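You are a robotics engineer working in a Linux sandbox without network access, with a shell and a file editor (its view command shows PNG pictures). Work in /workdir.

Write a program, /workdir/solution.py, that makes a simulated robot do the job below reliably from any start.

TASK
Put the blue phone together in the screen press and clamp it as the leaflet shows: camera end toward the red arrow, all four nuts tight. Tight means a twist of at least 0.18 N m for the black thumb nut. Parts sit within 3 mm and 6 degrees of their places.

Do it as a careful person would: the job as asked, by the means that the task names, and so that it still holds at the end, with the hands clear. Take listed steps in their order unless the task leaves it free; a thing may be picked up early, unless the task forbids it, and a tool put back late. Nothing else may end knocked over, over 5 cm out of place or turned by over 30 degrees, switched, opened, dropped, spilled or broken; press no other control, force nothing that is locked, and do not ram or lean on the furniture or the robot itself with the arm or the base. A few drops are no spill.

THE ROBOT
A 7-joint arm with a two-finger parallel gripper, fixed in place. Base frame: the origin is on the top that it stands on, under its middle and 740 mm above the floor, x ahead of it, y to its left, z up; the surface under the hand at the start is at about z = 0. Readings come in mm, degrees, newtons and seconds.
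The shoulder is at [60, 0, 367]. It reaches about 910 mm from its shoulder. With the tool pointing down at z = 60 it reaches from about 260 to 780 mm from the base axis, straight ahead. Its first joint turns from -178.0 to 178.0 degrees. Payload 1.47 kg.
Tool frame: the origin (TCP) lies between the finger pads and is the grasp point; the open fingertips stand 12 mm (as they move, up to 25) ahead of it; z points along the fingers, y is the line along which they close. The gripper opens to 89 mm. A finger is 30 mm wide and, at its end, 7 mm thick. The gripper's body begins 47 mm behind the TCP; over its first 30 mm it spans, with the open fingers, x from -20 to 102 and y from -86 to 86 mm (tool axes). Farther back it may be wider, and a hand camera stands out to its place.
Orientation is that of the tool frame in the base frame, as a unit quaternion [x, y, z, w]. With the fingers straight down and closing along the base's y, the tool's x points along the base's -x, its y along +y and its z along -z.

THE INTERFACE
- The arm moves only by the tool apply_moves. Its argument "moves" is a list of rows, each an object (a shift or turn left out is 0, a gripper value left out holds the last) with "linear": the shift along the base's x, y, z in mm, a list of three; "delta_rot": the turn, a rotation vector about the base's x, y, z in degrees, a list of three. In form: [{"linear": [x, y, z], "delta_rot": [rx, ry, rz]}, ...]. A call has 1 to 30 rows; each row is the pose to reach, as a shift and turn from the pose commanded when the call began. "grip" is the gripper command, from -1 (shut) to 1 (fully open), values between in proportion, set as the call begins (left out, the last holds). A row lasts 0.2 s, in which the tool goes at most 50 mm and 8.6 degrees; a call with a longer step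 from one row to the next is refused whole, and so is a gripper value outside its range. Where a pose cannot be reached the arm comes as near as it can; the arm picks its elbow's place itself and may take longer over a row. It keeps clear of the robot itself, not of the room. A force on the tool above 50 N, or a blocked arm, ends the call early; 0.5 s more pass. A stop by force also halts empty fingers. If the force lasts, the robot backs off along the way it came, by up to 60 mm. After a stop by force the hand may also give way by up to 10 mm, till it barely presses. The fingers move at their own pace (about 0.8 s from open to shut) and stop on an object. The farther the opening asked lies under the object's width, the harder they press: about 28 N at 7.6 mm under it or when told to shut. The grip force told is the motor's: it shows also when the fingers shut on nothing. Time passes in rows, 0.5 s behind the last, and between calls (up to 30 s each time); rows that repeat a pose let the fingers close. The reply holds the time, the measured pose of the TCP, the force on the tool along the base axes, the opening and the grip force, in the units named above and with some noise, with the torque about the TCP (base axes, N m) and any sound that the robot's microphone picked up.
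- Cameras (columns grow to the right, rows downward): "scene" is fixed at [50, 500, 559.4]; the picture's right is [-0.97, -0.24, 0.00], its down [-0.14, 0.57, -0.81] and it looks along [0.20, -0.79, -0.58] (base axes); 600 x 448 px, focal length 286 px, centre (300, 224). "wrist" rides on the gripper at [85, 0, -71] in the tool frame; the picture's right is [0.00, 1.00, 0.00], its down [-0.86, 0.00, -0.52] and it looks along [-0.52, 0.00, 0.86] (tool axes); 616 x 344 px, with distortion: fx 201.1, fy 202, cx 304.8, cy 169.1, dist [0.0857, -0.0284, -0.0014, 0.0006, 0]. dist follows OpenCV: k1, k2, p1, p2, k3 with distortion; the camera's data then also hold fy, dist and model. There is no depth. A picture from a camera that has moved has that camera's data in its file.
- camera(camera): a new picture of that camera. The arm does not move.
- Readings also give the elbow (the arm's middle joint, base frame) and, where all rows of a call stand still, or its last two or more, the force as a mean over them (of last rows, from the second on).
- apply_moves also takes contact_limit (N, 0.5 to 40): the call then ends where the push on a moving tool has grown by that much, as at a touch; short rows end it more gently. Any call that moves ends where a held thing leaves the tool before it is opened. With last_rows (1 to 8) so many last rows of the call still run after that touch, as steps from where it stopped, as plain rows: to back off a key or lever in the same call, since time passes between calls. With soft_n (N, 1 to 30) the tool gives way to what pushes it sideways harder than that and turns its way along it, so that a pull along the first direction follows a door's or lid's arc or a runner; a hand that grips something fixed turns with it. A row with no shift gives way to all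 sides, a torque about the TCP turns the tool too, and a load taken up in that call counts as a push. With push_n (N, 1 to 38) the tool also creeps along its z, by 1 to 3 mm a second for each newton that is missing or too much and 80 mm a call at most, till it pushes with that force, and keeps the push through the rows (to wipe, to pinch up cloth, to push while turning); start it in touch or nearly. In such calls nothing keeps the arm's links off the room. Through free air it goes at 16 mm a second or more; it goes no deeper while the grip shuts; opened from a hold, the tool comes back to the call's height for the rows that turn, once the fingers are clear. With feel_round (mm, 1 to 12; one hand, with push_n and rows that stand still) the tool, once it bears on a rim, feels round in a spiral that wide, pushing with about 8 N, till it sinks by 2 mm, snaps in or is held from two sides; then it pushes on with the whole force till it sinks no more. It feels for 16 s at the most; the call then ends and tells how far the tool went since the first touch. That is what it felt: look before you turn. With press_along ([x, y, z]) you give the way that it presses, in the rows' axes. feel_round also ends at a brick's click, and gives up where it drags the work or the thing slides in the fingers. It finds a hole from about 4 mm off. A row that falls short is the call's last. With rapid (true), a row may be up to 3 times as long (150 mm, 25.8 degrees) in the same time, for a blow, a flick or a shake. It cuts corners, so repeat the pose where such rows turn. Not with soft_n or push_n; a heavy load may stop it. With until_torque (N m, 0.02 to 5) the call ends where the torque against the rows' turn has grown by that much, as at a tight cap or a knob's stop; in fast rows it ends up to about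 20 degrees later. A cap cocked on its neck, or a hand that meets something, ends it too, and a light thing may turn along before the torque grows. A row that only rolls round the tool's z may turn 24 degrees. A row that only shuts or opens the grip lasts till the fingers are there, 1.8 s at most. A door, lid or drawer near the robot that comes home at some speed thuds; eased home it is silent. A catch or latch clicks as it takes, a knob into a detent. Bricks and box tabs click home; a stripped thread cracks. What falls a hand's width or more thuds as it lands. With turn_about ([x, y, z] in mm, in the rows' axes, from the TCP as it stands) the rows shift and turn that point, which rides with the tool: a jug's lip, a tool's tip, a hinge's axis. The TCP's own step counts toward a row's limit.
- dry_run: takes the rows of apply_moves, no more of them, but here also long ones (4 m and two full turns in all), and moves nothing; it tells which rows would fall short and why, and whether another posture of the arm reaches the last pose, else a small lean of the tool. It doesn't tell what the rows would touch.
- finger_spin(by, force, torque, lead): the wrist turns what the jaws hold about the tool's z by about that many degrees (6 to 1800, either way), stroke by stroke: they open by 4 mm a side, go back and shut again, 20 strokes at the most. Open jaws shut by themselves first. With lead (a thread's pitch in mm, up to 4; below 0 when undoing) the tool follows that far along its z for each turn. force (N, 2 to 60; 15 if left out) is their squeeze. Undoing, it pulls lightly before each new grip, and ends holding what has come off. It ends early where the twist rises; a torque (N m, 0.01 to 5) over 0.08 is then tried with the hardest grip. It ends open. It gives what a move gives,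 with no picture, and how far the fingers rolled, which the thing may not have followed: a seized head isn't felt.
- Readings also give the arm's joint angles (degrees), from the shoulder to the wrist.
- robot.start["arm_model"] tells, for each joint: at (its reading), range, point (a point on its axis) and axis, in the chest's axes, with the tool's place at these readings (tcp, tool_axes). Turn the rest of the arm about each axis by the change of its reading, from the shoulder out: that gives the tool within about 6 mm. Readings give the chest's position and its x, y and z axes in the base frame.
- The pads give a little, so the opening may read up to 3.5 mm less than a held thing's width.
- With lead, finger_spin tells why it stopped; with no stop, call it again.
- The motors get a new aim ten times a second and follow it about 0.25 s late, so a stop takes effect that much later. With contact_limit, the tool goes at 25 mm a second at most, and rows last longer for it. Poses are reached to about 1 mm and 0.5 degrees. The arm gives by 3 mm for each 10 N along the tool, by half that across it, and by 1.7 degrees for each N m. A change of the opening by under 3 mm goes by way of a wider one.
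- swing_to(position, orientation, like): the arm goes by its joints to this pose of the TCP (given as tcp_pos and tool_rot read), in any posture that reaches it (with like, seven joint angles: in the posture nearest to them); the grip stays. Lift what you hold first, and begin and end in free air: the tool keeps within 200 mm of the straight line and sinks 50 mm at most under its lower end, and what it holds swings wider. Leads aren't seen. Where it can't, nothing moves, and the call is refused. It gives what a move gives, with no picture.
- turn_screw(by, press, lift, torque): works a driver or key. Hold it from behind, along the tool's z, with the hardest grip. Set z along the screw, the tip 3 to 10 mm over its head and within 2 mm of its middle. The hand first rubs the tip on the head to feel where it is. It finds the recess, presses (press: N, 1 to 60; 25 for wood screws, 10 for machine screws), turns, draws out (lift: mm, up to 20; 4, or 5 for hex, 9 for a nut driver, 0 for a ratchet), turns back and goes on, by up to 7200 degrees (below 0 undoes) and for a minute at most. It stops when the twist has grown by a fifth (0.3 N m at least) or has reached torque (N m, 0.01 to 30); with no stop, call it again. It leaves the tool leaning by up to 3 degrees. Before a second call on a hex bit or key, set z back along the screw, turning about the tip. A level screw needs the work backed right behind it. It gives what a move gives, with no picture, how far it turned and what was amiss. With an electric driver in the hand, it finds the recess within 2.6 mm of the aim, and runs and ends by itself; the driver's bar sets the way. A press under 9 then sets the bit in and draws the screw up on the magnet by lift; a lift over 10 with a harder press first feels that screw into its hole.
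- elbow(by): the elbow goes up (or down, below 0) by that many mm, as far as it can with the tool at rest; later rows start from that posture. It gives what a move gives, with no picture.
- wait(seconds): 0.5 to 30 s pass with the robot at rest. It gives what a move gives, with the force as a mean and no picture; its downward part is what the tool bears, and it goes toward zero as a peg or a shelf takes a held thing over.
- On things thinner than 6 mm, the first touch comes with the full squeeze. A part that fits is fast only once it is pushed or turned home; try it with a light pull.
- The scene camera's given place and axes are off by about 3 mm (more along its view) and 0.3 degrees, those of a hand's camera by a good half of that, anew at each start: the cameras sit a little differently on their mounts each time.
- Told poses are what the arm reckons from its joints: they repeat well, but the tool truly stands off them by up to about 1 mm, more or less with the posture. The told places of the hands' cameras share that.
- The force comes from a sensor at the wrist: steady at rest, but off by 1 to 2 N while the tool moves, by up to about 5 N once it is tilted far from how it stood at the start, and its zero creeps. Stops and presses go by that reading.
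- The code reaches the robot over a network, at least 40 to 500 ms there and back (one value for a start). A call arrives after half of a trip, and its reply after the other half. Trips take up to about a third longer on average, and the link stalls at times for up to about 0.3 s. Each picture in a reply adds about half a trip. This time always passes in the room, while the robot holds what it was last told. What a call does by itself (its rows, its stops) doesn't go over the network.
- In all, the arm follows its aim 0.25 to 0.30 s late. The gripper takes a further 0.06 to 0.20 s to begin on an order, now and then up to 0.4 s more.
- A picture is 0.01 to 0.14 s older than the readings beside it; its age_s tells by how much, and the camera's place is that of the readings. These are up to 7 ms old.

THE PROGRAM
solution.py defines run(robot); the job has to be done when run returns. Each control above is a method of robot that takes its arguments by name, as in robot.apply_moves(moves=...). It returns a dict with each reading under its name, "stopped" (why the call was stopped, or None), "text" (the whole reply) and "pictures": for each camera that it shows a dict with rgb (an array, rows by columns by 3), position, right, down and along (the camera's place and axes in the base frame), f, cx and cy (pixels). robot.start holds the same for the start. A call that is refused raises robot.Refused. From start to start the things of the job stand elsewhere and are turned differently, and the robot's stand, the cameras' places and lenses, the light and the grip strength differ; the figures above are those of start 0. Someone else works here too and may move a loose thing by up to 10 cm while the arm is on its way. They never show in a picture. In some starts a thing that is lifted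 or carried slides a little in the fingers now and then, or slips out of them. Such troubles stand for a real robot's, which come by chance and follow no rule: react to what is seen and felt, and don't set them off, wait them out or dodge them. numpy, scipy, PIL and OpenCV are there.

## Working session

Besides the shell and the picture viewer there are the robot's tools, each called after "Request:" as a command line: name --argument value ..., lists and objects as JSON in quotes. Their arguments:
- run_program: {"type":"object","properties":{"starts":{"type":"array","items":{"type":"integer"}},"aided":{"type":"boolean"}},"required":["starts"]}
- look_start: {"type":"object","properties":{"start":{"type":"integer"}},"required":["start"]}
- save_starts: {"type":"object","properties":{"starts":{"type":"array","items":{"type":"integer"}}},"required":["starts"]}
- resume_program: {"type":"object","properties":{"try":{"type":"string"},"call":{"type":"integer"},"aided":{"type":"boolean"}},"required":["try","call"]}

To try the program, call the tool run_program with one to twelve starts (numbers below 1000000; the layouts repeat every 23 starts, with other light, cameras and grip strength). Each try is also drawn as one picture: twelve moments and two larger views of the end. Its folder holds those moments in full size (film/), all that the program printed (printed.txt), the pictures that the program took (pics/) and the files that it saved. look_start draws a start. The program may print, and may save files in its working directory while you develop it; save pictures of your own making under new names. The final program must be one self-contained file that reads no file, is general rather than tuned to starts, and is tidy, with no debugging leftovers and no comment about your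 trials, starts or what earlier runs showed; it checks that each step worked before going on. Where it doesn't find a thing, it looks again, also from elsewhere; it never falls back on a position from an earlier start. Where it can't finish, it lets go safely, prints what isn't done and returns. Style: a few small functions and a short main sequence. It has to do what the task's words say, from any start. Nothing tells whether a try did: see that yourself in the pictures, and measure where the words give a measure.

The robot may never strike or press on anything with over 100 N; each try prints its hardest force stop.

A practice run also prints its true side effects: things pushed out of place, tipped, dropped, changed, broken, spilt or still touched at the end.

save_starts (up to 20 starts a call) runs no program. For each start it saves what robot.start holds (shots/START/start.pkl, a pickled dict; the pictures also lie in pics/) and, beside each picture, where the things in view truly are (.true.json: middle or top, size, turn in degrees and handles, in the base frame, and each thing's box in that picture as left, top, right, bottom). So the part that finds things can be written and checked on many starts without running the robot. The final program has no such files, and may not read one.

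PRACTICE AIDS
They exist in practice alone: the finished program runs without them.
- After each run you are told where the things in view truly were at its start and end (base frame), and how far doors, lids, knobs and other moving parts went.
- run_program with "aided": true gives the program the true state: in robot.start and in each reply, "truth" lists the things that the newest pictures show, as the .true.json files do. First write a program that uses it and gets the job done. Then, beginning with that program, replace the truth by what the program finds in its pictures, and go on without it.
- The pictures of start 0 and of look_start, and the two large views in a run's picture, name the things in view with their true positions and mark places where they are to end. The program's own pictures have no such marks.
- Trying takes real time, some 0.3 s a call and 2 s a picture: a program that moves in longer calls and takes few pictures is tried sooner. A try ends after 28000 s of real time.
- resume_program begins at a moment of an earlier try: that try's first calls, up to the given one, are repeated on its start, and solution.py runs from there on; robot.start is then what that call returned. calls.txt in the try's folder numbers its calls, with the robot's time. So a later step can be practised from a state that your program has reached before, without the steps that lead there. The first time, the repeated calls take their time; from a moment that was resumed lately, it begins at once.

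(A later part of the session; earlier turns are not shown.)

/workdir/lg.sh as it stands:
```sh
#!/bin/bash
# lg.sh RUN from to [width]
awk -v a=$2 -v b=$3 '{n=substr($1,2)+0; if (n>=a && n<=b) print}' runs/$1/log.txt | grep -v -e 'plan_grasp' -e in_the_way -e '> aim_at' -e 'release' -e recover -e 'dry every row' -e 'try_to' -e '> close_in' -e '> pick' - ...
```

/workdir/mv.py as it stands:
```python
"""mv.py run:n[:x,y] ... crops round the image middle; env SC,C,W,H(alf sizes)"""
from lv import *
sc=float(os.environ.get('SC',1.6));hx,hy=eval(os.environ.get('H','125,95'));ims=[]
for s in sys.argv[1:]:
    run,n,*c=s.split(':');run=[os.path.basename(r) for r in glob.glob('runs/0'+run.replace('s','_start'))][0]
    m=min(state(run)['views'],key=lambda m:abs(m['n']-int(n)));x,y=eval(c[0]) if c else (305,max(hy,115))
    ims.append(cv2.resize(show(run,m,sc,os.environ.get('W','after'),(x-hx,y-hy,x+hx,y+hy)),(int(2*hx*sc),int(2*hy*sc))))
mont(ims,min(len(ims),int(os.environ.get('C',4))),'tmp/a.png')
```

```bash
cd /workdir && ./lg.sh 040_start251 340 412 190 | grep -v "dry\|leaflet_shift\|push_level" | cut -c1-150
```

```text
[340] mv 12 {'cl': 4} 657.2 [421.2,-181.1,39.9] F [0.9,-0.2,1.2] op 68.9 0.1 j57 65 -60 M 0.03 row 12: touch
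[341] mv 3 {'grip': 0.06} 659.1 [420.7,-181.3,40.0] F [-0.4,-0.4,0.9] op 56.1 22.9 j57 65 -60 M 0.0 
[342] mv 3 {'cl': 12} 660.4 [421.0,-181.9,44.0] F [-0.7,0.9,9.3] op 48.3 4.8 j57 64 -60 M 0.01 row 2: touch
[343] mv 2 {'cl': 12} 661.9 [420.5,-180.6,49.6] F [0.0,0.3,-0.1] op 46.8 0.1 j57 64 -59 M -0.02 row 2: the held thing left the tool; the commanded pos
[344] mv 3 {'grip': 0.05} 663.3 [420.6,-180.7,49.7] F [0.1,0.3,0.0] op 46.8 0.1 j57 64 -59 M -0.02 
[344] ! pick Lost('the press pad slipped out of the fingers')
[344] > search_near press pad [ 429.6 -171.7 29.3] arr(1,4,4) 
[346] mv 14 {} 667.6 [458.4,-88.1,161.6] F [0.1,0.2,0.3] op 46.8 0.1 j57 0 0 M 0.0 
[348] look (521.2,-102.7,250.2 y-102.2 t163.1)
[350] mv 15 {} 674.5 [318.2,-71.8,168.6] F [0.4,0.1,0.2] op 88.8 0.0 j57 4 64 M 0.0 
[351] look (344.3,-141.7,248.9 y-166.6 t155.6)
[353] mv 12 {} 678.7 [396.7,-241.5,161.2] F [-0.2,0.1,0.3] op 88.8 0.1 j57 -10 13 M 0.01 
[354] look (446.9,-282.0,249.8 y-130.0 t162.9)
[356] mv 10 {} 683.0 [370.3,-27.5,127.4] F [-0.1,0.1,0.3] op 88.8 0.0 j57 -27 50 M 0.0 
[357] look (428.6,-58.5,214.9 y-119.6 t161.9)
[359] mv 13 {} 687.4 [316.7,-132.2,130.0] F [0.1,-0.1,0.4] op 88.8 0.1 j57 -16 74 M 0.0 
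[360] look (328.6,-200.7,214.7 y-171.9 t159.6)
[362] mv 13 {} 691.8 [423.8,-179.2,124.6] F [-0.3,0.0,-0.2] op 88.8 0.1 j57 -33 25 M 0.01 
[363] look (480.9,-206.8,214.0 y-115.8 t163.7)
[363] > find_attitude press pad [ 408.6 -156.7 7. ] [ ] [press(456.6,-117.2,-0.0 y-45.1 t0.0)s0.00 stand(0.0,0.0,0.0 y0.0 t0.0)s0.00 leaflets(296.4,58
[363] < find_attitude pad(431.9,-169.5,16.9 y-45.7 t36.2)s0.82
[363] < search_near None
[365] mv 6 {} 698.0 [384.5,-131.1,137.0] F [-0.2,0.1,0.1] op 88.8 0.0 j57 -20 33 M 0.01 
[366] look (437.0,-170.1,224.9 y-127.0 t162.4)
[366] < inspect [ pad(430.7,-170.5,19.8 y-45.7 t43.6)s0.82] pad(430.7,-170.5,19.8 y-45.7 t43.6)s0.82
[367] mv 3 {'grip': 0.55} 703.2 [384.6,-131.3,136.9] F [-0.1,0.3,0.1] op 68.9 0.0 j57 -20 33 M 0.0 
[369] mv 10 {} 706.5 [420.7,-207.7,96.2] F [0.0,0.2,0.1] op 68.9 0.1 j57 52 -47 M -0.01 
[370] mv 2 {'cl': 6} 708.6 [421.9,-207.3,66.3] F [0.3,0.1,0.2] op 68.9 0.2 j57 54 -51 M 0.01 
[371] look (450.8,-296.5,123.0 y-135.4 t133.9)
[371] ! close_in Setback('no way to take the press pad')
[373] mv 12 {} 715.2 [374.1,-145.2,139.7] F [0.2,0.0,0.4] op 68.9 0.0 j57 23 -20 M 0.01 
[375] look (434.4,-169.7,228.0 y-111.6 t162.7)
[375] < inspect [ pad(430.3,-170.5,21.3 y-45.6 t45.4)s0.80] pad(430.3,-170.5,21.3 y-45.6 t45.4)s0.80
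[376] mv 3 {'grip': 0.55} 721.4 [374.2,-145.3,139.6] F [0.1,0.1,0.2] op 68.9 0.0 j57 23 -21 M 0.0 
[378] mv 12 {} 725.0 [417.0,-215.3,95.0] F [0.0,-0.1,-0.1] op 68.9 0.0 j57 54 -54 M 0.01 
[379] mv 2 {'cl': 6} 727.1 [417.3,-215.2,64.9] F [0.4,-0.3,0.5] op 68.9 0.1 j57 54 -57 M 0.06 
[380] look (445.6,-310.1,111.9 y-134.4 t126.2)
[380] ! close_in Setback('no way to take the press pad')
[382] mv 14 {} 734.3 [369.2,-153.8,138.5] F [0.0,0.0,0.2] op 68.9 0.2 j57 37 -45 M 0.01 
[384] look (431.8,-166.1,227.8 y-101.5 t163.5)
[384] < inspect [ pad(430.4,-170.7,21.6 y-45.6 t45.4)s0.78] pad(430.4,-170.7,21.6 y-45.6 t45.4)s0.78
[385] mv 3 {'grip': 0.55} 740.1 [369.4,-154.0,138.5] F [0.2,-0.1,-0.1] op 68.9 0.1 j57 37 -45 M 0.01 
[387] mv 14 {} 744.2 [419.3,-218.3,95.3] F [0.0,0.1,0.1] op 68.9 0.1 j57 47 -50 M -0.01 
[388] mv 2 {'cl': 6} 746.3 [420.3,-217.9,65.7] F [0.0,0.1,0.1] op 68.9 0.1 j57 48 -52 M -0.02 
[389] look (454.9,-312.5,108.8 y-133.9 t124.4)
[390] mv 3 {'grip': 0.55} 749.4 [420.2,-217.8,65.7] F [0.1,0.1,0.4] op 68.9 0.2 j57 48 -52 M 0.0 
[392] mv 6 {} 751.8 [406.1,-193.3,95.6] F [-0.1,-0.4,-0.1] op 68.9 0.0 j57 60 -55 M 0.02 
[393] mv 2 {'cl': 6} 753.9 [405.9,-193.3,66.0] F [-0.2,0.2,0.2] op 68.9 0.0 j57 62 -59 M -0.02 
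[394] look (433.2,-283.1,122.6 y-134.7 t133.3)
[394] ! close_in Setback('no way to take the press pad')
[396] mv 12 {} 760.5 [371.9,-148.6,139.8] F [0.1,0.3,0.1] op 68.9 0.1 j57 24 -22 M -0.01 
[398] look (431.4,-173.5,227.8 y-112.0 t162.7)
[398] < inspect [ pad(430.5,-170.9,21.6 y-45.7 t45.4)s0.78] pad(430.5,-170.9,21.6 y-45.7 t45.4)s0.78
[399] mv 3 {'grip': 0.55} 766.6 [371.5,-148.4,139.5] F [0.1,0.0,0.0] op 68.9 0.0 j57 24 -22 M 0.0 
[401] mv 12 {} 770.2 [411.5,-211.1,94.8] F [0.2,0.3,0.2] op 68.9 0.1 j57 55 -56 M -0.01 
[402] mv 2 {'cl': 6} 772.3 [412.1,-211.0,64.6] F [0.1,0.0,0.0] op 68.9 0.0 j57 56 -59 M 0.01 
[403] look (440.4,-305.8,111.8 y-134.2 t126.2)
[403] < close_in {hand=(428.5,-192.5,40.4 y-43.1 t134.8) width=57 opening=69 direct=False cost=9.90} pad(430.5,-170.7,21.0 y-46.0 t45.1)s0.78
[404] mv 12 {'cl': 4} 777.0 [426.5,-194.6,43.2] F [0.5,0.2,1.1] op 68.9 0.1 j57 59 -60 M 0.0 row 12: touch
[405] mv 3 {'cl': 4} 779.0 [427.7,-193.1,41.8] F [0.5,0.3,1.8] op 68.9 0.0 j57 60 -60 M 0.02 row 3: touch
[406] mv 3 {'grip': 0.06} 780.8 [427.5,-194.8,43.9] F [-1.7,-0.2,6.9] op 48.1 4.1 j57 60 -60 M -0.01 
[407] mv 3 {'grip': 0.55} 783.5 [427.4,-195.1,44.6] F [0.2,0.1,0.1] op 68.9 0.0 j57 60 -60 M 0.01 
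[408] mv 2 {} 784.9 [412.1,-211.2,65.2] F [-0.1,0.0,0.0] op 68.9 0.1 j57 56 -58 M -0.01 
[408] ! pick Setback('the fingers missed the press pad')
[410] mv 12 {} 789.8 [382.5,-129.1,139.6] F [0.2,0.3,0.3] op 68.9 0.1 j57 -19 38 M 0.0 
[412] look (428.8,-174.3,228.3 y-132.8 t163.1)
[412] < inspect [ pad(431.2,-169.8,20.8 y-45.2 t46.4)s0.83] pad(431.2,-169.8,20.8 y-45.2 t46.4)s0.83
[412] ! close_in Setback('no way to take the press pad')
```

```bash
cd /workdir && ./lg.sh 040_start251 238 340 190 | grep -v "dry\|leaflet_shift\|push_level\|look\|elbow\| {} " | cut -c1-150; SC=1.8 H=130,100 C=3 python3 mv.py 40s251:278 40s251:283 40s251:334 40s251:339 40s251:398 40s251:403
```

```text
[238] mv 3 {'grip': 0.55} 475.9 [332.7,-43.8,116.2] F [0.0,-0.3,-0.1] op 68.9 0.1 j57 45 -121 M 0.01 
[241] mv 1 {'cl': 6} 480.5 [359.0,19.9,57.2] F [0.2,0.0,0.4] op 68.9 0.1 j57 15 -58 M 0.01 
[242] < close_in {hand=(359.4,18.8,23.0 y51.1 t180.0) width=57 opening=69 direct=True cost=0.00} pad(359.4,18.8,0.0 y51.1 t0.0)s0.97
[243] mv 12 {'cl': 4} 484.3 [359.5,19.4,22.2] F [0.1,-0.1,0.1] op 68.9 0.0 j57 16 -60 M 0.01 
[247] mv 3 {'grip': 0.06} 490.1 [359.0,18.3,23.2] F [0.0,-0.1,0.7] op 56.7 26.3 j57 16 -60 M 0.01 
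[248] mv 3 {'cl': 12} 491.5 [358.9,18.7,36.7] F [0.1,0.3,-0.2] op 56.7 26.6 j57 16 -59 M 0.0 
[248] < pick None pad(359.3,19.2,13.5 y51.1 t0.1)s0.97
[251] mv 3 {'grip': 0.05} 498.6 [433.7,-71.7,91.1] F [0.5,0.1,-0.1] op 46.8 0.2 j57 18 -6 M 0.0 
[251] ! insert Lost('the press pad slipped out of the fingers')
[251] > search_near press pad [422.5 -50.9 73.1] arr(1,4,4) 
[273] > find_attitude press pad [413.5 -59.9 47. ] [ ] [press(456.6,-117.2,-0.0 y-45.1 t0.0)s0.00 stand(0.0,0.0,0.0 y0.0 t0.0)s0.00 leaflets(296.4,586
[273] < find_attitude pad(438.7,-69.1,33.2 y-15.7 t20.1)s0.83
[273] < search_near None
[276] < inspect [ pad(438.3,-69.2,32.9 y-16.0 t19.4)s0.92] pad(438.3,-69.2,32.9 y-16.0 t19.4)s0.92
[277] mv 3 {'grip': 0.55} 540.7 [374.7,-68.9,153.2] F [0.0,0.0,0.3] op 68.9 0.0 j57 3 -15 M 0.01 
[280] < close_in {hand=(441.3,-76.0,54.2 y-16.0 t161.0) width=57 opening=69 direct=False cost=5.48} pad(437.9,-69.3,32.5 y-16.0 t19.0)s0.92
[281] mv 12 {'cl': 4} 548.2 [441.0,-75.9,54.2] F [0.3,0.1,-0.1] op 68.9 0.0 j57 35 -28 M 0.02 
[282] mv 3 {'grip': 0.06} 550.0 [441.4,-75.9,54.3] F [0.3,-0.1,0.7] op 56.7 25.0 j57 36 -28 M 0.02 
[283] mv 3 {'cl': 12} 551.5 [441.3,-75.9,68.4] F [-0.2,0.0,-0.3] op 56.7 25.3 j57 34 -26 M -0.01 
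[283] < pick None pad(437.8,-69.2,46.7 y-16.1 t19.1)s0.92
[283] > put_aside 
[286] mv 3 {'grip': 0.05} 556.4 [419.2,-176.8,79.0] F [0.1,0.2,0.1] op 46.8 0.0 j57 33 -27 M 0.01 
[286] ! put_aside Lost('the press pad slipped out of the fingers')
[286] > search_near press pad [ 435. -112.4 58.7] arr(1,4,4) 
[305] > find_attitude press pad [ 408. -157.4 12. ] [ ] [press(456.6,-117.2,-0.0 y-45.1 t0.0)s0.00 stand(0.0,0.0,0.0 y0.0 t0.0)s0.00 leaflets(296.4,58
[305] < find_attitude pad(430.1,-172.1,19.5 y-45.8 t41.9)s0.82
[305] < search_near None
[308] < inspect [ pad(429.8,-172.1,19.9 y-46.0 t42.8)s0.84] pad(429.8,-172.1,19.9 y-46.0 t42.8)s0.84
[311] < inspect [ nut(385.1,-181.7,0.0 y-0.0 t0.0)s0.64] nut(385.1,-181.7,0.0 y-0.0 t0.0)s0.64
[312] mv 3 {'grip': -0.15} 602.8 [336.5,-146.5,62.1] F [0.3,-0.2,0.2] op 37.6 0.0 j57 11 -11 M 0.01 
[315] mv 1 {'cl': 6} 608.7 [379.9,-185.7,62.7] F [0.1,0.0,0.2] op 37.6 0.0 j57 -20 -56 M 0.01 
[316] < close_in {hand=(377.7,-188.9,28.6 y45.0 t176.0) width=26 opening=38 direct=False cost=5.40} nut(384.9,-181.6,0.0 y-0.0 t0.0)s0.64
[317] mv 11 {'cl': 4} 614.2 [378.8,-187.5,28.1] F [-0.1,-0.3,0.2] op 37.6 0.0 j57 -24 -53 M 0.01 
[324] mv 3 {'grip': -0.64} 623.8 [378.0,-188.4,28.7] F [-0.1,0.1,0.4] op 25.6 25.1 j57 -24 -54 M 0.01 
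[325] mv 3 {'cl': 12} 625.3 [378.3,-188.5,42.9] F [0.0,-0.2,-0.2] op 25.6 25.3 j57 -22 -55 M 0.01 
[325] < pick None nut(385.2,-181.7,14.2 y0.1 t0.1)s0.64
[325] > put_aside 
[328] mv 11 {'cl': 3} 630.9 [355.3,-234.2,29.2] F [-0.3,0.4,0.3] op 25.6 24.9 j57 -24 -63 M 0.01 row 11: touch
[329] mv 3 {'grip': -0.16} 632.8 [356.2,-235.0,28.9] F [-0.1,-0.2,0.3] op 37.6 0.0 j57 -24 -63 M 0.01 
[334] < inspect [ pad(429.6,-171.9,20.2 y-45.9 t44.0)s0.81] pad(429.6,-171.9,20.2 y-45.9 t44.0)s0.81
[335] mv 3 {'grip': 0.55} 645.4 [380.1,-216.8,137.8] F [-0.1,0.3,0.1] op 68.9 0.1 j57 26 -105 M -0.01 
[338] mv 2 {'cl': 6} 652.3 [406.1,-194.9,65.2] F [-0.3,0.1,-0.1] op 68.9 0.1 j57 60 -57 M -0.03 
[339] < close_in {hand=(420.7,-179.7,38.4 y-46.0 t143.1) width=57 opening=69 direct=False cost=10.99} pad(429.3,-171.6,20.3 y-46.0 t43.9)s0.81
[340] mv 12 {'cl': 4} 657.2 [421.2,-181.1,39.9] F [0.9,-0.2,1.2] op 68.9 0.1 j57 65 -60 M 0.03 row 12: touch
```

View /workdir/tmp/a.png

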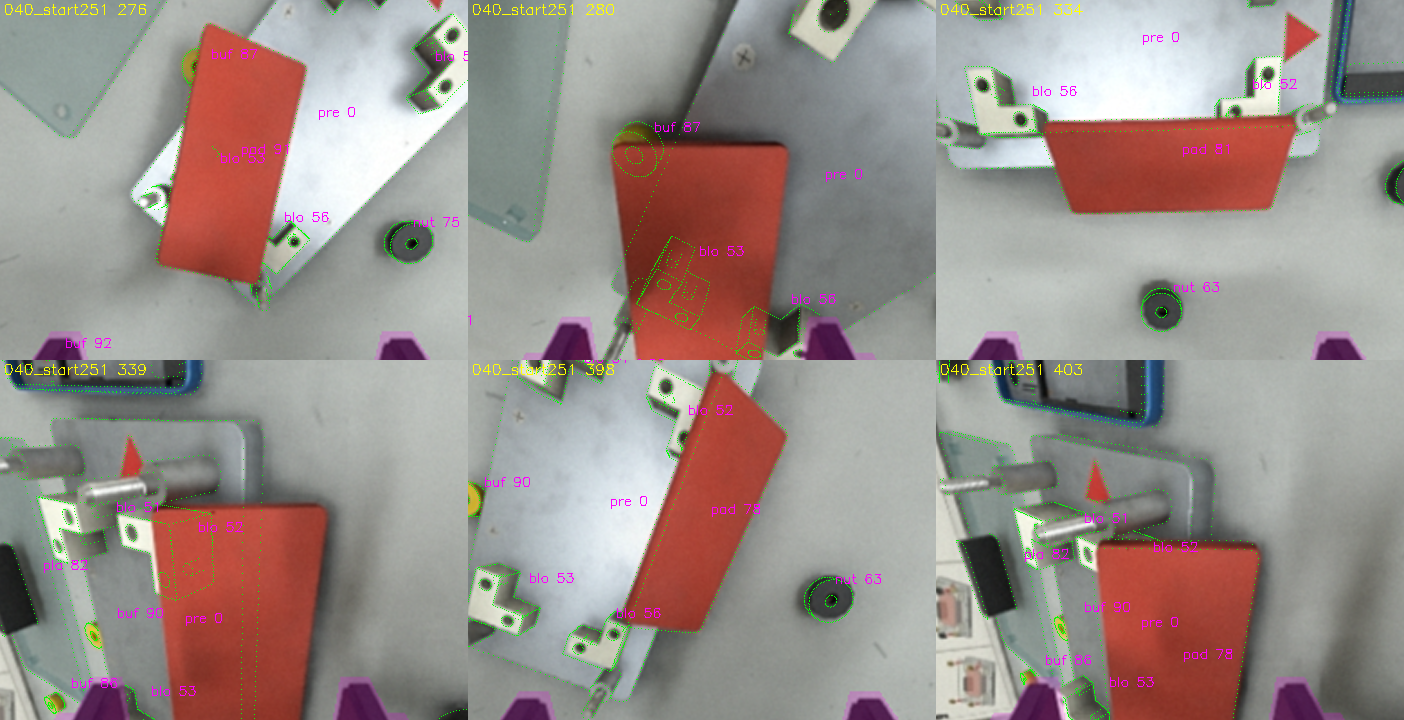

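```bash
cd /workdir && sed -n 38,203p src/f_grasp.py; grep -n "class Kind" -A22 src/a_geom.py; grep -n "def tumbled" -A6 src/a_geom.py; grep -n "^def across" -A5 src/a_geom.py; sed -n 303,327p src/a_geom.py
```

```text
    cost: float


def finger_corners(width, along=(15, -15)):
    return [(x, (width / 2 + 5) * side, tip_depth(width)) for x in along for side in (1, -1)]


@cache
def excess_pitch(kind, pitch):
    """How far from flat a part held at this pitch is let go, as the hand has to stay off the bench."""
    period = 180 if kind.reversible else 360
    pitch = (pitch - 10 + period / 2) % period - period / 2
    return pitch - np.clip(pitch, -46, 46)


def slants(kind, tumbled):
    """Rows of roll, pitch and sideways shift of the fingers on a part, with a cost."""
    if tumbled:
        return [(roll, pitch, shift, abs(roll) / 3 + abs(excess_pitch(kind, pitch)) / 12 + abs(shift) / 8)
                for roll, pitch, shift in product((0, 12, -12), range(-176, 180, 8), (0, 8, -8))]
    level = [(0, shift, (shift / 10) ** 2) for shift in (0, 4, -4, 8, -8, 11.5, -11.5)]
    steep = [(s * pitch, -s * shift, pitch / 10) for s, pitch, shift in product((1, -1), range(4, 57, 4), (0, 7, 12))]
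    return [(roll, pitch, shift, cost + abs(roll) / 3) for roll in (0, 7, -7, 14, -14, 21, -21)
            for pitch, shift, cost in level + steep if not (roll and pitch % 12)]


@cache
def grasp_table(kind, tumbled):
    """For each width: poses of the hand in the part's frame, their costs, and which are square."""
    roll, pitch, shift, cost = np.array(slants(kind, tumbled)).T
    slanted = DOWN @ pose(turn=np.outer(roll, (1, 0, 0))) @ pose(turn=np.outer(pitch, (0, 1, 0)))
    square, table = (pitch == 0) | ((abs(pitch) == LEAN) & (kind.period == 0)), {}
    square &= (roll == 0) & ((shift == 0) | (kind is not NUT))
    for (x, y, bite, direction, width), flip in product(kind.grips + kind.spare_grips * tumbled, (0, 180)):
        height = (kind.shape.slabs[0].foot + kind.shape.height) / 2 if tumbled else bite
        deeper = np.where(tumbled, 3, width / 2 * np.sin(np.radians(abs(roll))))
        local = at(x, y, height, direction + flip) @ slanted @ pose(np.c_[-shift, 0 * shift, deeper - tip_depth(width)])
        if not tumbled:     # fingers that stand over the part stay at the height of their bite
            tips = carry(local, finger_corners(width, np.linspace(-15, 15, 11)))
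            local[:, 2, 3] += ((bite - tips[..., 2]) * (kind.shape.outline_distance(tips) < 1)).max(1).clip(0)
        balls = np.r_[hand_balls(width + 6), hand_balls(width + 12)]
        fits = (kind.shape.distance(carry(local, balls[:, :3])) - balls[:, 3]).min(1) > -0.3
        table.setdefault(width, []).append((local[fits], cost[fits] + (x * x + y * y) / 625, square[fits]))
    return {width: [np.concatenate(column) for column in zip(*rows)] for width, rows in table.items()}


def grip_depth(thing, hands, width):
    """How far the part reaches in between the finger pads, past their rounded edges."""
    x, up = np.array(list(product((0, 5, -5, 9, -9, 12, -12, 13.5, -13.5), np.geomspace(1.5, 18, 23)))).T
    depths = []
    for side in (1, -1):
        points = np.c_[x, np.full(len(x), side * (width / 2 - 2)), tip_depth(width) - up]
        inside = thing.distance(carry(hands, points)) < 0
        depths.append((inside * np.minimum(up - 1.2, 15 - abs(x))).max(1))
    return np.min(depths, 0).clip(0, 5.5)


def by_shield(thing, width):
    """Whether the fingers stand on the main board, either side of its shield."""
    return thing.kind is BOARD and width < 30


def strain(hands):
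    """A cost for poses near the limits of the arm."""
    return 4 * ramp(wrist_roll(hands), 135, 160) + ramp(stretch(hands), 632, 644) + 2 * ramp(stretch(hands), 160, 112)


def seat_hands(bench, seat, hold, width):
    """Those poses for letting go at the seat that are in reach and leave the fingers room, best first."""
    hands = seat.hands(seat.base(bench), hold, width)
    gaps = room(hands, hand_balls(width + 4), [thing for thing in bench.besides() if thing.placed] + bench.screens)
    good = in_reach(hands) & (wrist_roll(hands) < 150) & (gaps > -0.4)
    return hands[good][np.argsort(wrist_roll(hands[good]) - 20 * gaps[good].clip(0, 3))]


def plan_grasp(bench, thing, seat, obstacles, near=None):
    """The best way to take a part, or None; seat is where it is to go next, if anywhere."""
    best, seat = None, None if thing.tumbled else seat
    for width, (local, cost, square) in grasp_table(thing.kind, thing.tumbled and thing.kind.shape.small).items():
        hands = thing.pose @ local
        wanted = grip_depth(thing, hands[square], width).max()
        floor = 14 if bench.on_press(thing) else 1 if wanted > 3 else 0
        hands[:, 2, 3] += (floor - carry(hands, finger_corners(width))[..., 2].min(1)).clip(0)
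        cost = cost + strain(hands) + thing.tumbled * (180 - tilt_of(hands)) / 40
        cost += 100 * ~(in_reach(hands) & in_reach(hands @ STAND_OFF))
        cost += 3 * by_shield(thing, width) * (thing.pose[2, 3] > 3)    # a raised board may tip
        for failed in bench.failed_grasps:
            same_line = (abs(hands[:, :3, 1] @ failed[:3, 1]) > 0.95) & (norm((hands - failed)[:, :3, 3], axis=1) < 25)
            cost += 3 * ramp(unlike(hands, failed), 30, 5) + 1.5 * same_line
        if near:
            cost += ramp(unlike(hands, near.hand), 3, 12)
        for batch in np.array_split(np.argsort(cost), len(cost) // 60 + 1):
            if cost[batch[0]] > (best.cost if best else 50):
                break
            depth = grip_depth(thing, hands[batch], width) / wanted
            crowding, openings = crowding_of(bench, hands[batch], width, obstacles)
            totals = cost[batch] + crowding + 8 * ramp(depth, 0.95, 0.35) + 100 * (depth < 0.35)
            for k, total, opening in sorted(zip(batch, totals, openings), key=lambda row: row[1]):
                if total < (best.cost if best else 50):
                    direct = bool(seat and square[k] and len(seat_hands(bench, seat, inv(local[k]), width)))
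                    grasp = Grasp(hands[k], width, opening, direct, total + 5 * (not direct))
                    best = grasp if not best or grasp.cost < best.cost else best
    return best


def crowding_of(bench, hands, width, obstacles):
    """For each grasp: a cost for how tight and blind the way in is, and the opening that suits it best."""
    openings, costs = width + np.array([12, 7, 4]), []
    for opening, cost in zip(openings, (0, 0.8, 2.5)):
        balls = hand_balls(opening)
        gap = np.min([room(hands @ at(z=-back), balls, obstacles) for back in (0, 15, 35)], 0)
        overlap = bench.overlap(hands, balls) + bench.overlap(hands, balls + [0, 0, 0, 4]) / 20
        costs.append(cost + 4 * ramp(gap, 3.5, 0) + 100 * (gap < 0) + 4 * np.sqrt(overlap))
    line_of_sight = np.linspace((10, 0, 8, 4), (50, 0, -52, 4), 6)
    return np.min(costs, 0) + 3 * ramp(bench.overlap(hands, line_of_sight), 0, 1), openings[np.argmin(costs, 0)]


def in_the_way(bench, thing):
    """A loose part that has to be moved before this one can be taken, or None."""
    neighbours = [other for other in bench.loose() if other is not thing and other.sureness > 0.6]
    for other in neighbours:
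        rim = thing.local(carry(other.pose, other.kind.shape.rim))
        over = rim[thing.kind.shape.outline_distance(rim) < -2.5]
        if len(over) and over[:, 2].mean() > thing.kind.shape.slabs[0].top / 2 + 1:
            return other
    if neighbours and not plan_grasp(bench, thing, None, bench.besides(thing)):
        grasp = plan_grasp(bench, thing, None, bench.besides(thing, *neighbours))
        if grasp:
            return min(neighbours, key=lambda other: room(grasp.hand[None], hand_balls(grasp.opening), [other])[0])
    return None


def leaflet_shift(bench, thing, leaflet):
    """How far the leaflet has to slide along its own width to leave room for taking a part."""
    way, others = -np.sign(leaflet.local(thing.pose[:3, 3])[0]), bench.besides(leaflet, *bench.loose())
    most = max(0, 115 + way * leaflet.local(bench.homes[leaflet])[0])
    for shift, spare in ((0, 4), (40, 20), (60, 25), (80, 25), (most, 5)):
        moved = Thing(PROP, leaflet.pose @ at(way * (shift - spare)))
        if shift <= most and plan_grasp(bench, thing, None, others + [moved]):
            return way * shift
    return 0


def laying_hand(kind, hold):
    """The pose of the hand that sets a part held like this down at the origin, as flat as it can."""
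    hand = DOWN @ inv(hold) if kind.reversible and hold[2, 2] > 0.18 * hold[0, 2] else inv(hold)
    pitch = np.degrees(np.arctan2(hand[2, 0], -hand[2, 2]))
    hand = pose(turn=-excess_pitch(kind, pitch) * hand[:3, 1]) @ hand
    return at(z=-carry(hand @ hold, kind.shape.rim)[:, 2].min()) @ hand


def free_places(arm, bench):
    """Poses of the hand that lay what it holds on a free patch of the bench, best first."""
    size = arm.load.kind.shape.size
    covered = np.any([bench.covered_by(thing) for thing in bench.besides(arm.load, *bench.screens)], 0)
    space = cv2.distanceTransform((bench.bare & ~covered).astype("u1"), cv2.DIST_L2, 5) * bench.CELL - size
    cells = RANDOM.permutation(np.argwhere(space > min(10, space.max() - 8)))[:1500]
    cells = tuple(np.resize(cells, (1500, 2)).T)
    flat = pose(bench.grid[cells], RANDOM.uniform(-180, 180, (1500, 1)) * UP)
    hands, again = flat @ laying_hand(arm.load.kind, arm.hold), flat @ at(z=25) @ DOWN
    cost = (unlike(hands, arm.hand) / 150 + 3 * ramp(space[cells], 40, 10) + 3 * ramp(wrist_roll(hands), 100, 150)
            + 5 * ramp(abs(stretch(again) - 410), 130, 230) + 5 * ramp(abs(stretch(hands) - 410), 130, 230))
    if arm.load.kind.period == 360:
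        cost += 3 * ramp(abs(wrist_roll(again) - 90), 30, 70)
    good = in_reach(hands) & (room(hands, hand_balls(89), bench.besides(arm.load)) > 8)
    return hands[good][np.argsort(cost[good])][:40:8]
230:class Kind:
231-    """A sort of thing, and how it is handled."""
232-    name: str
233-    shape: Shape
234-    period: int = 360       # the turn after which it looks the same again
235-    lookalike: tuple = ()   # turns after which it looks nearly the same
236-    clarity: float = 1      # share of its edges that a picture tells apart
237-    grips: tuple = ()       # (x, y, height of the fingertips, direction of the tool's x, width)
238-    spare_grips: tuple = ()     # further grips for a part that has fallen over
239-    reversible: bool = False
240-    tilts: tuple = (30,)    # by how much it may lie tilted after a fall
241-    mouth: float = 34       # height above the bench at which it meets its guides in the press
242-    rim: float = 0          # height above its seat below which the fingertips cannot go
243-
244-
245-@dataclass(eq=False)
246-class Thing:
247-    kind: Kind
248-    pose: np.ndarray
249-    sureness: float = 0
250-    placed: bool = False
251-    tumbled: bool = False
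252-
268:def across(width, bite, places=(0, 20, -20, 40, -40)):
269-    return tuple((x, 0, bite, 0, width) for x in places)
270-
271-
272-def all_round(width, bite):
273-    return tuple((0, 0, bite, yaw, width) for yaw in range(0, 180, 15))
SCREEN = Kind("touch screen", Shape(
    Slab(0, 0, 120, 57, 7, 0, 2.4, "pale"), Slab(0, 0, 93.5, 51, 0, 2.4, 2.4, "dark"),
    Slab(51.5, 0, 15, 18, 2, 2.4, 2.4, "red"), tint="dark"),
    grips=across(57, -1.2))
PLATE = Kind("press plate", Shape(
    Slab(0, 0, 194, 104, 6, 0, 8, "glass"), Slab(0, 0, 64, 16, 4, 8, 32, "dark"), step=4, tint="dark"),
    period=180, grips=across(16, 13, (0,)), mouth=62)
BUFFER = Kind("buffer", Shape(disc(0, 0, 18, 0, 9, "yellow"), disc(0, 0, 7, 9, 9), step=1),
              period=0, grips=all_round(18, 1.5), reversible=True, tilts=(30, 60, 90), mouth=62)
NUT = Kind("thumb nut", Shape(
    disc(0, 0, 25.4, 4, 14, "black"), disc(0, 0, 13, 0, 4), disc(0, 0, 6.8, 14, 14), step=1, tint="dark"),
    period=0, grips=all_round(26, 3), tilts=(30, 60, 90, 120, 150, 180), mouth=62)
PARTS = (PLATE, SCREEN, PAD, BODY, BATTERY, BOARD, BLOCK, BUFFER, NUT)
LEAFLET = Kind("leaflet", Shape(Slab(0, 0, 420, 300, 0, -1, 0), step=8))
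PROP = Kind("leaflet with its prop", Shape(Slab(0, 0, 420, 300, 0, -100, 0), step=20))
WALL = Kind("unseen space behind the leaflets", Shape(Slab(0, 90, 4000, 100, 0, 0, 1000), step=200))
STAND = Kind("robot's stand", Shape(
    Slab(0, 40, 282, 352, 0, 59, 101), disc(0, 0, 220, 0, 59), disc(-105, 165, 70, 101, 900), step=20))
TIGHT = 0.18    # N m
STILL, LYING = (0.3, 0.3, 0.3, 0.3, 0.3, 0.3), (3, 3, 0.6, 0.1, 0.1, 5)     # doubts about a pose
LEANING, TUMBLED = (3, 3, 5, 10, 10, 4), (1.5, 1.5, 1.5, 5, 5, 5)
STAND_OFF = at(z=-35)
LEAN = 16       # of the hand at a post that is too near the arm's column for an upright hand
SURE = 0.48     # sureness from which a sighting counts as a part
FAINT = 0.32    # sureness from which a known part counts as still there
```

```bash
cd /workdir && sed -n 1,150p src/d_plan.py | grep -n "^def room" -A14; grep -n "^def hand_balls" -A22 src/d_plan.py; grep -n "^def find_attitude" -A19 src/b_vision.py; grep -n "def trying" -B1 -A9 src/d_plan.py
```

```text
113:def room(hands, balls, obstacles):
114-    """For each pose of the hand, the least gap between the obstacles and the balls or the forearm."""
115-    wrist = wrist_of(hands)[:, None]
116-    forearm = wrist + np.array([[0], [0.12], [0.25]]) * (SHOULDER + 120 * UP - wrist)
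117-    centres = np.concatenate([carry(hands, balls[:, :3]), forearm], 1)
118-    radii = np.broadcast_to(np.r_[balls[:, 3], 70, 65, 65], centres.shape[:2])
119-    gaps = np.where(radii > 10, centres[..., 2] - radii, 30)
120-    for thing in obstacles:
121-        near = np.square(centres - thing.pose[:3, 3]).sum(2) < (radii + thing.kind.shape.extent + 25) ** 2
122-        if near.any():
123-            gaps[near] = np.minimum(gaps[near], thing.distance(centres[near]) - radii[near])
124-    return gaps.min(1)
125-
126-
127-def routes(arm, bench, goal):
90:def hand_balls(opening):
91-    """The hand as balls (x, y, z, radius) in the tool frame; the large ones include a margin."""
92-    y, tip = opening / 2, tip_depth(opening)
93-    side = [(x, y + 3.5, tip - up, 3.5) for up in (3, 10) for x in (-12, -6, 0, 6, 12)]
94-    side += [(x, y + out, tip - 1, 1.3) for out in (1, 6) for x in (-14, 14)]
95-    side += [(x, y + 6, tip - up, 6) for up in (21, 31) for x in (-10, 0, 10)]
96-    side += [(-6, y + 10, tip - 45, 12), (6, y + 10, tip - 45, 12), (0, y + 18, tip - 60, 18),
97-             (0, y + 25, tip - 80, 22), (0, 15, -70, 26), (0, 38, -70, 26), (0, 22, -100, 42),
98-             (0, 22, -135, 42), (0, 45, -163, 22)]
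99-    middle = [(-32, 0, -100, 28), (93, 0, -83, 25), (62, 0, -104, 22),
100-              (0, 0, -175, 46), (0, 0, -215, 46), (0, 0, -255, 55)]
101-    return np.array([np.multiply(ball, (1, s, 1, 1)) for ball in side for s in (1, -1)] + middle)
102-
103-
104-def body_balls(arm):
105-    """The hand as it is now, with what it holds."""
106-    if not arm.load:
107-        return hand_balls(arm.opening)
108-    rim = arm.load.kind.shape.rim
109-    rim = carry(arm.hold, rim[::len(rim) // 70 + 1])
110-    return np.r_[hand_balls(arm.opening), np.c_[rim, np.ones(len(rim))]]
111-
112-
325:def find_attitude(kind, speck, views, others):
326-    """The part at a speck, in whichever attitude fits the views best and rests on something."""
327-    shape, guesses = kind.shape, []
328-    doubt = np.array([2 + shape.size / 10] * 3 + [12] * 3)
329-    spins = range(0, kind.period or 1, 45 if shape.small else 90)
330-    for (tilt, spin), yaw in product([(0, 0), *product(kind.tilts, spins)], range(0, 360, 30)):
331-        turned = at(*speck, yaw) @ pose(turn=(tilt, 0, 0)) @ at(z=-shape.height / 2, yaw=spin)
332-        guesses.append(Thing(kind, turned, tumbled=True))
333-        guesses[-1].sureness = search_pose(guesses[-1], views, doubt, counts=(200, 120, 100))
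334-    for count, share in ((16, 0.7), (6, 0.4)):
335-        best = sorted(guesses, key=sureness_of)[-count:]
336-        guesses = [refine(guess, views, share * doubt, others) for guess in best]
337-    for guess in guesses:
338-        rim = carry(guess.pose, shape.rim)
339-        gap = min([rim[:, 2].min()] + [other.distance(rim).min() for other in others])
340-        guess.sureness -= 0.1 * ramp(abs(gap), 1, 4) * shape.small
341-    return max(guesses, key=sureness_of)
342-
343-
344-def spot_press(view):
39-    @contextmanager
40:    def trying(self, grasp):
41-        """Remembers a grasp that leads to a setback, so that another is chosen next."""
42-        try:
43-            yield
44-        except Setback:
45-            self.failed_grasps.append(grasp.hand)
46-            raise
47-
48-    def map_clutter(self, views):
49-        """Notes where the bench is bare, and elsewhere up to what height no view saw past what is there."""
```

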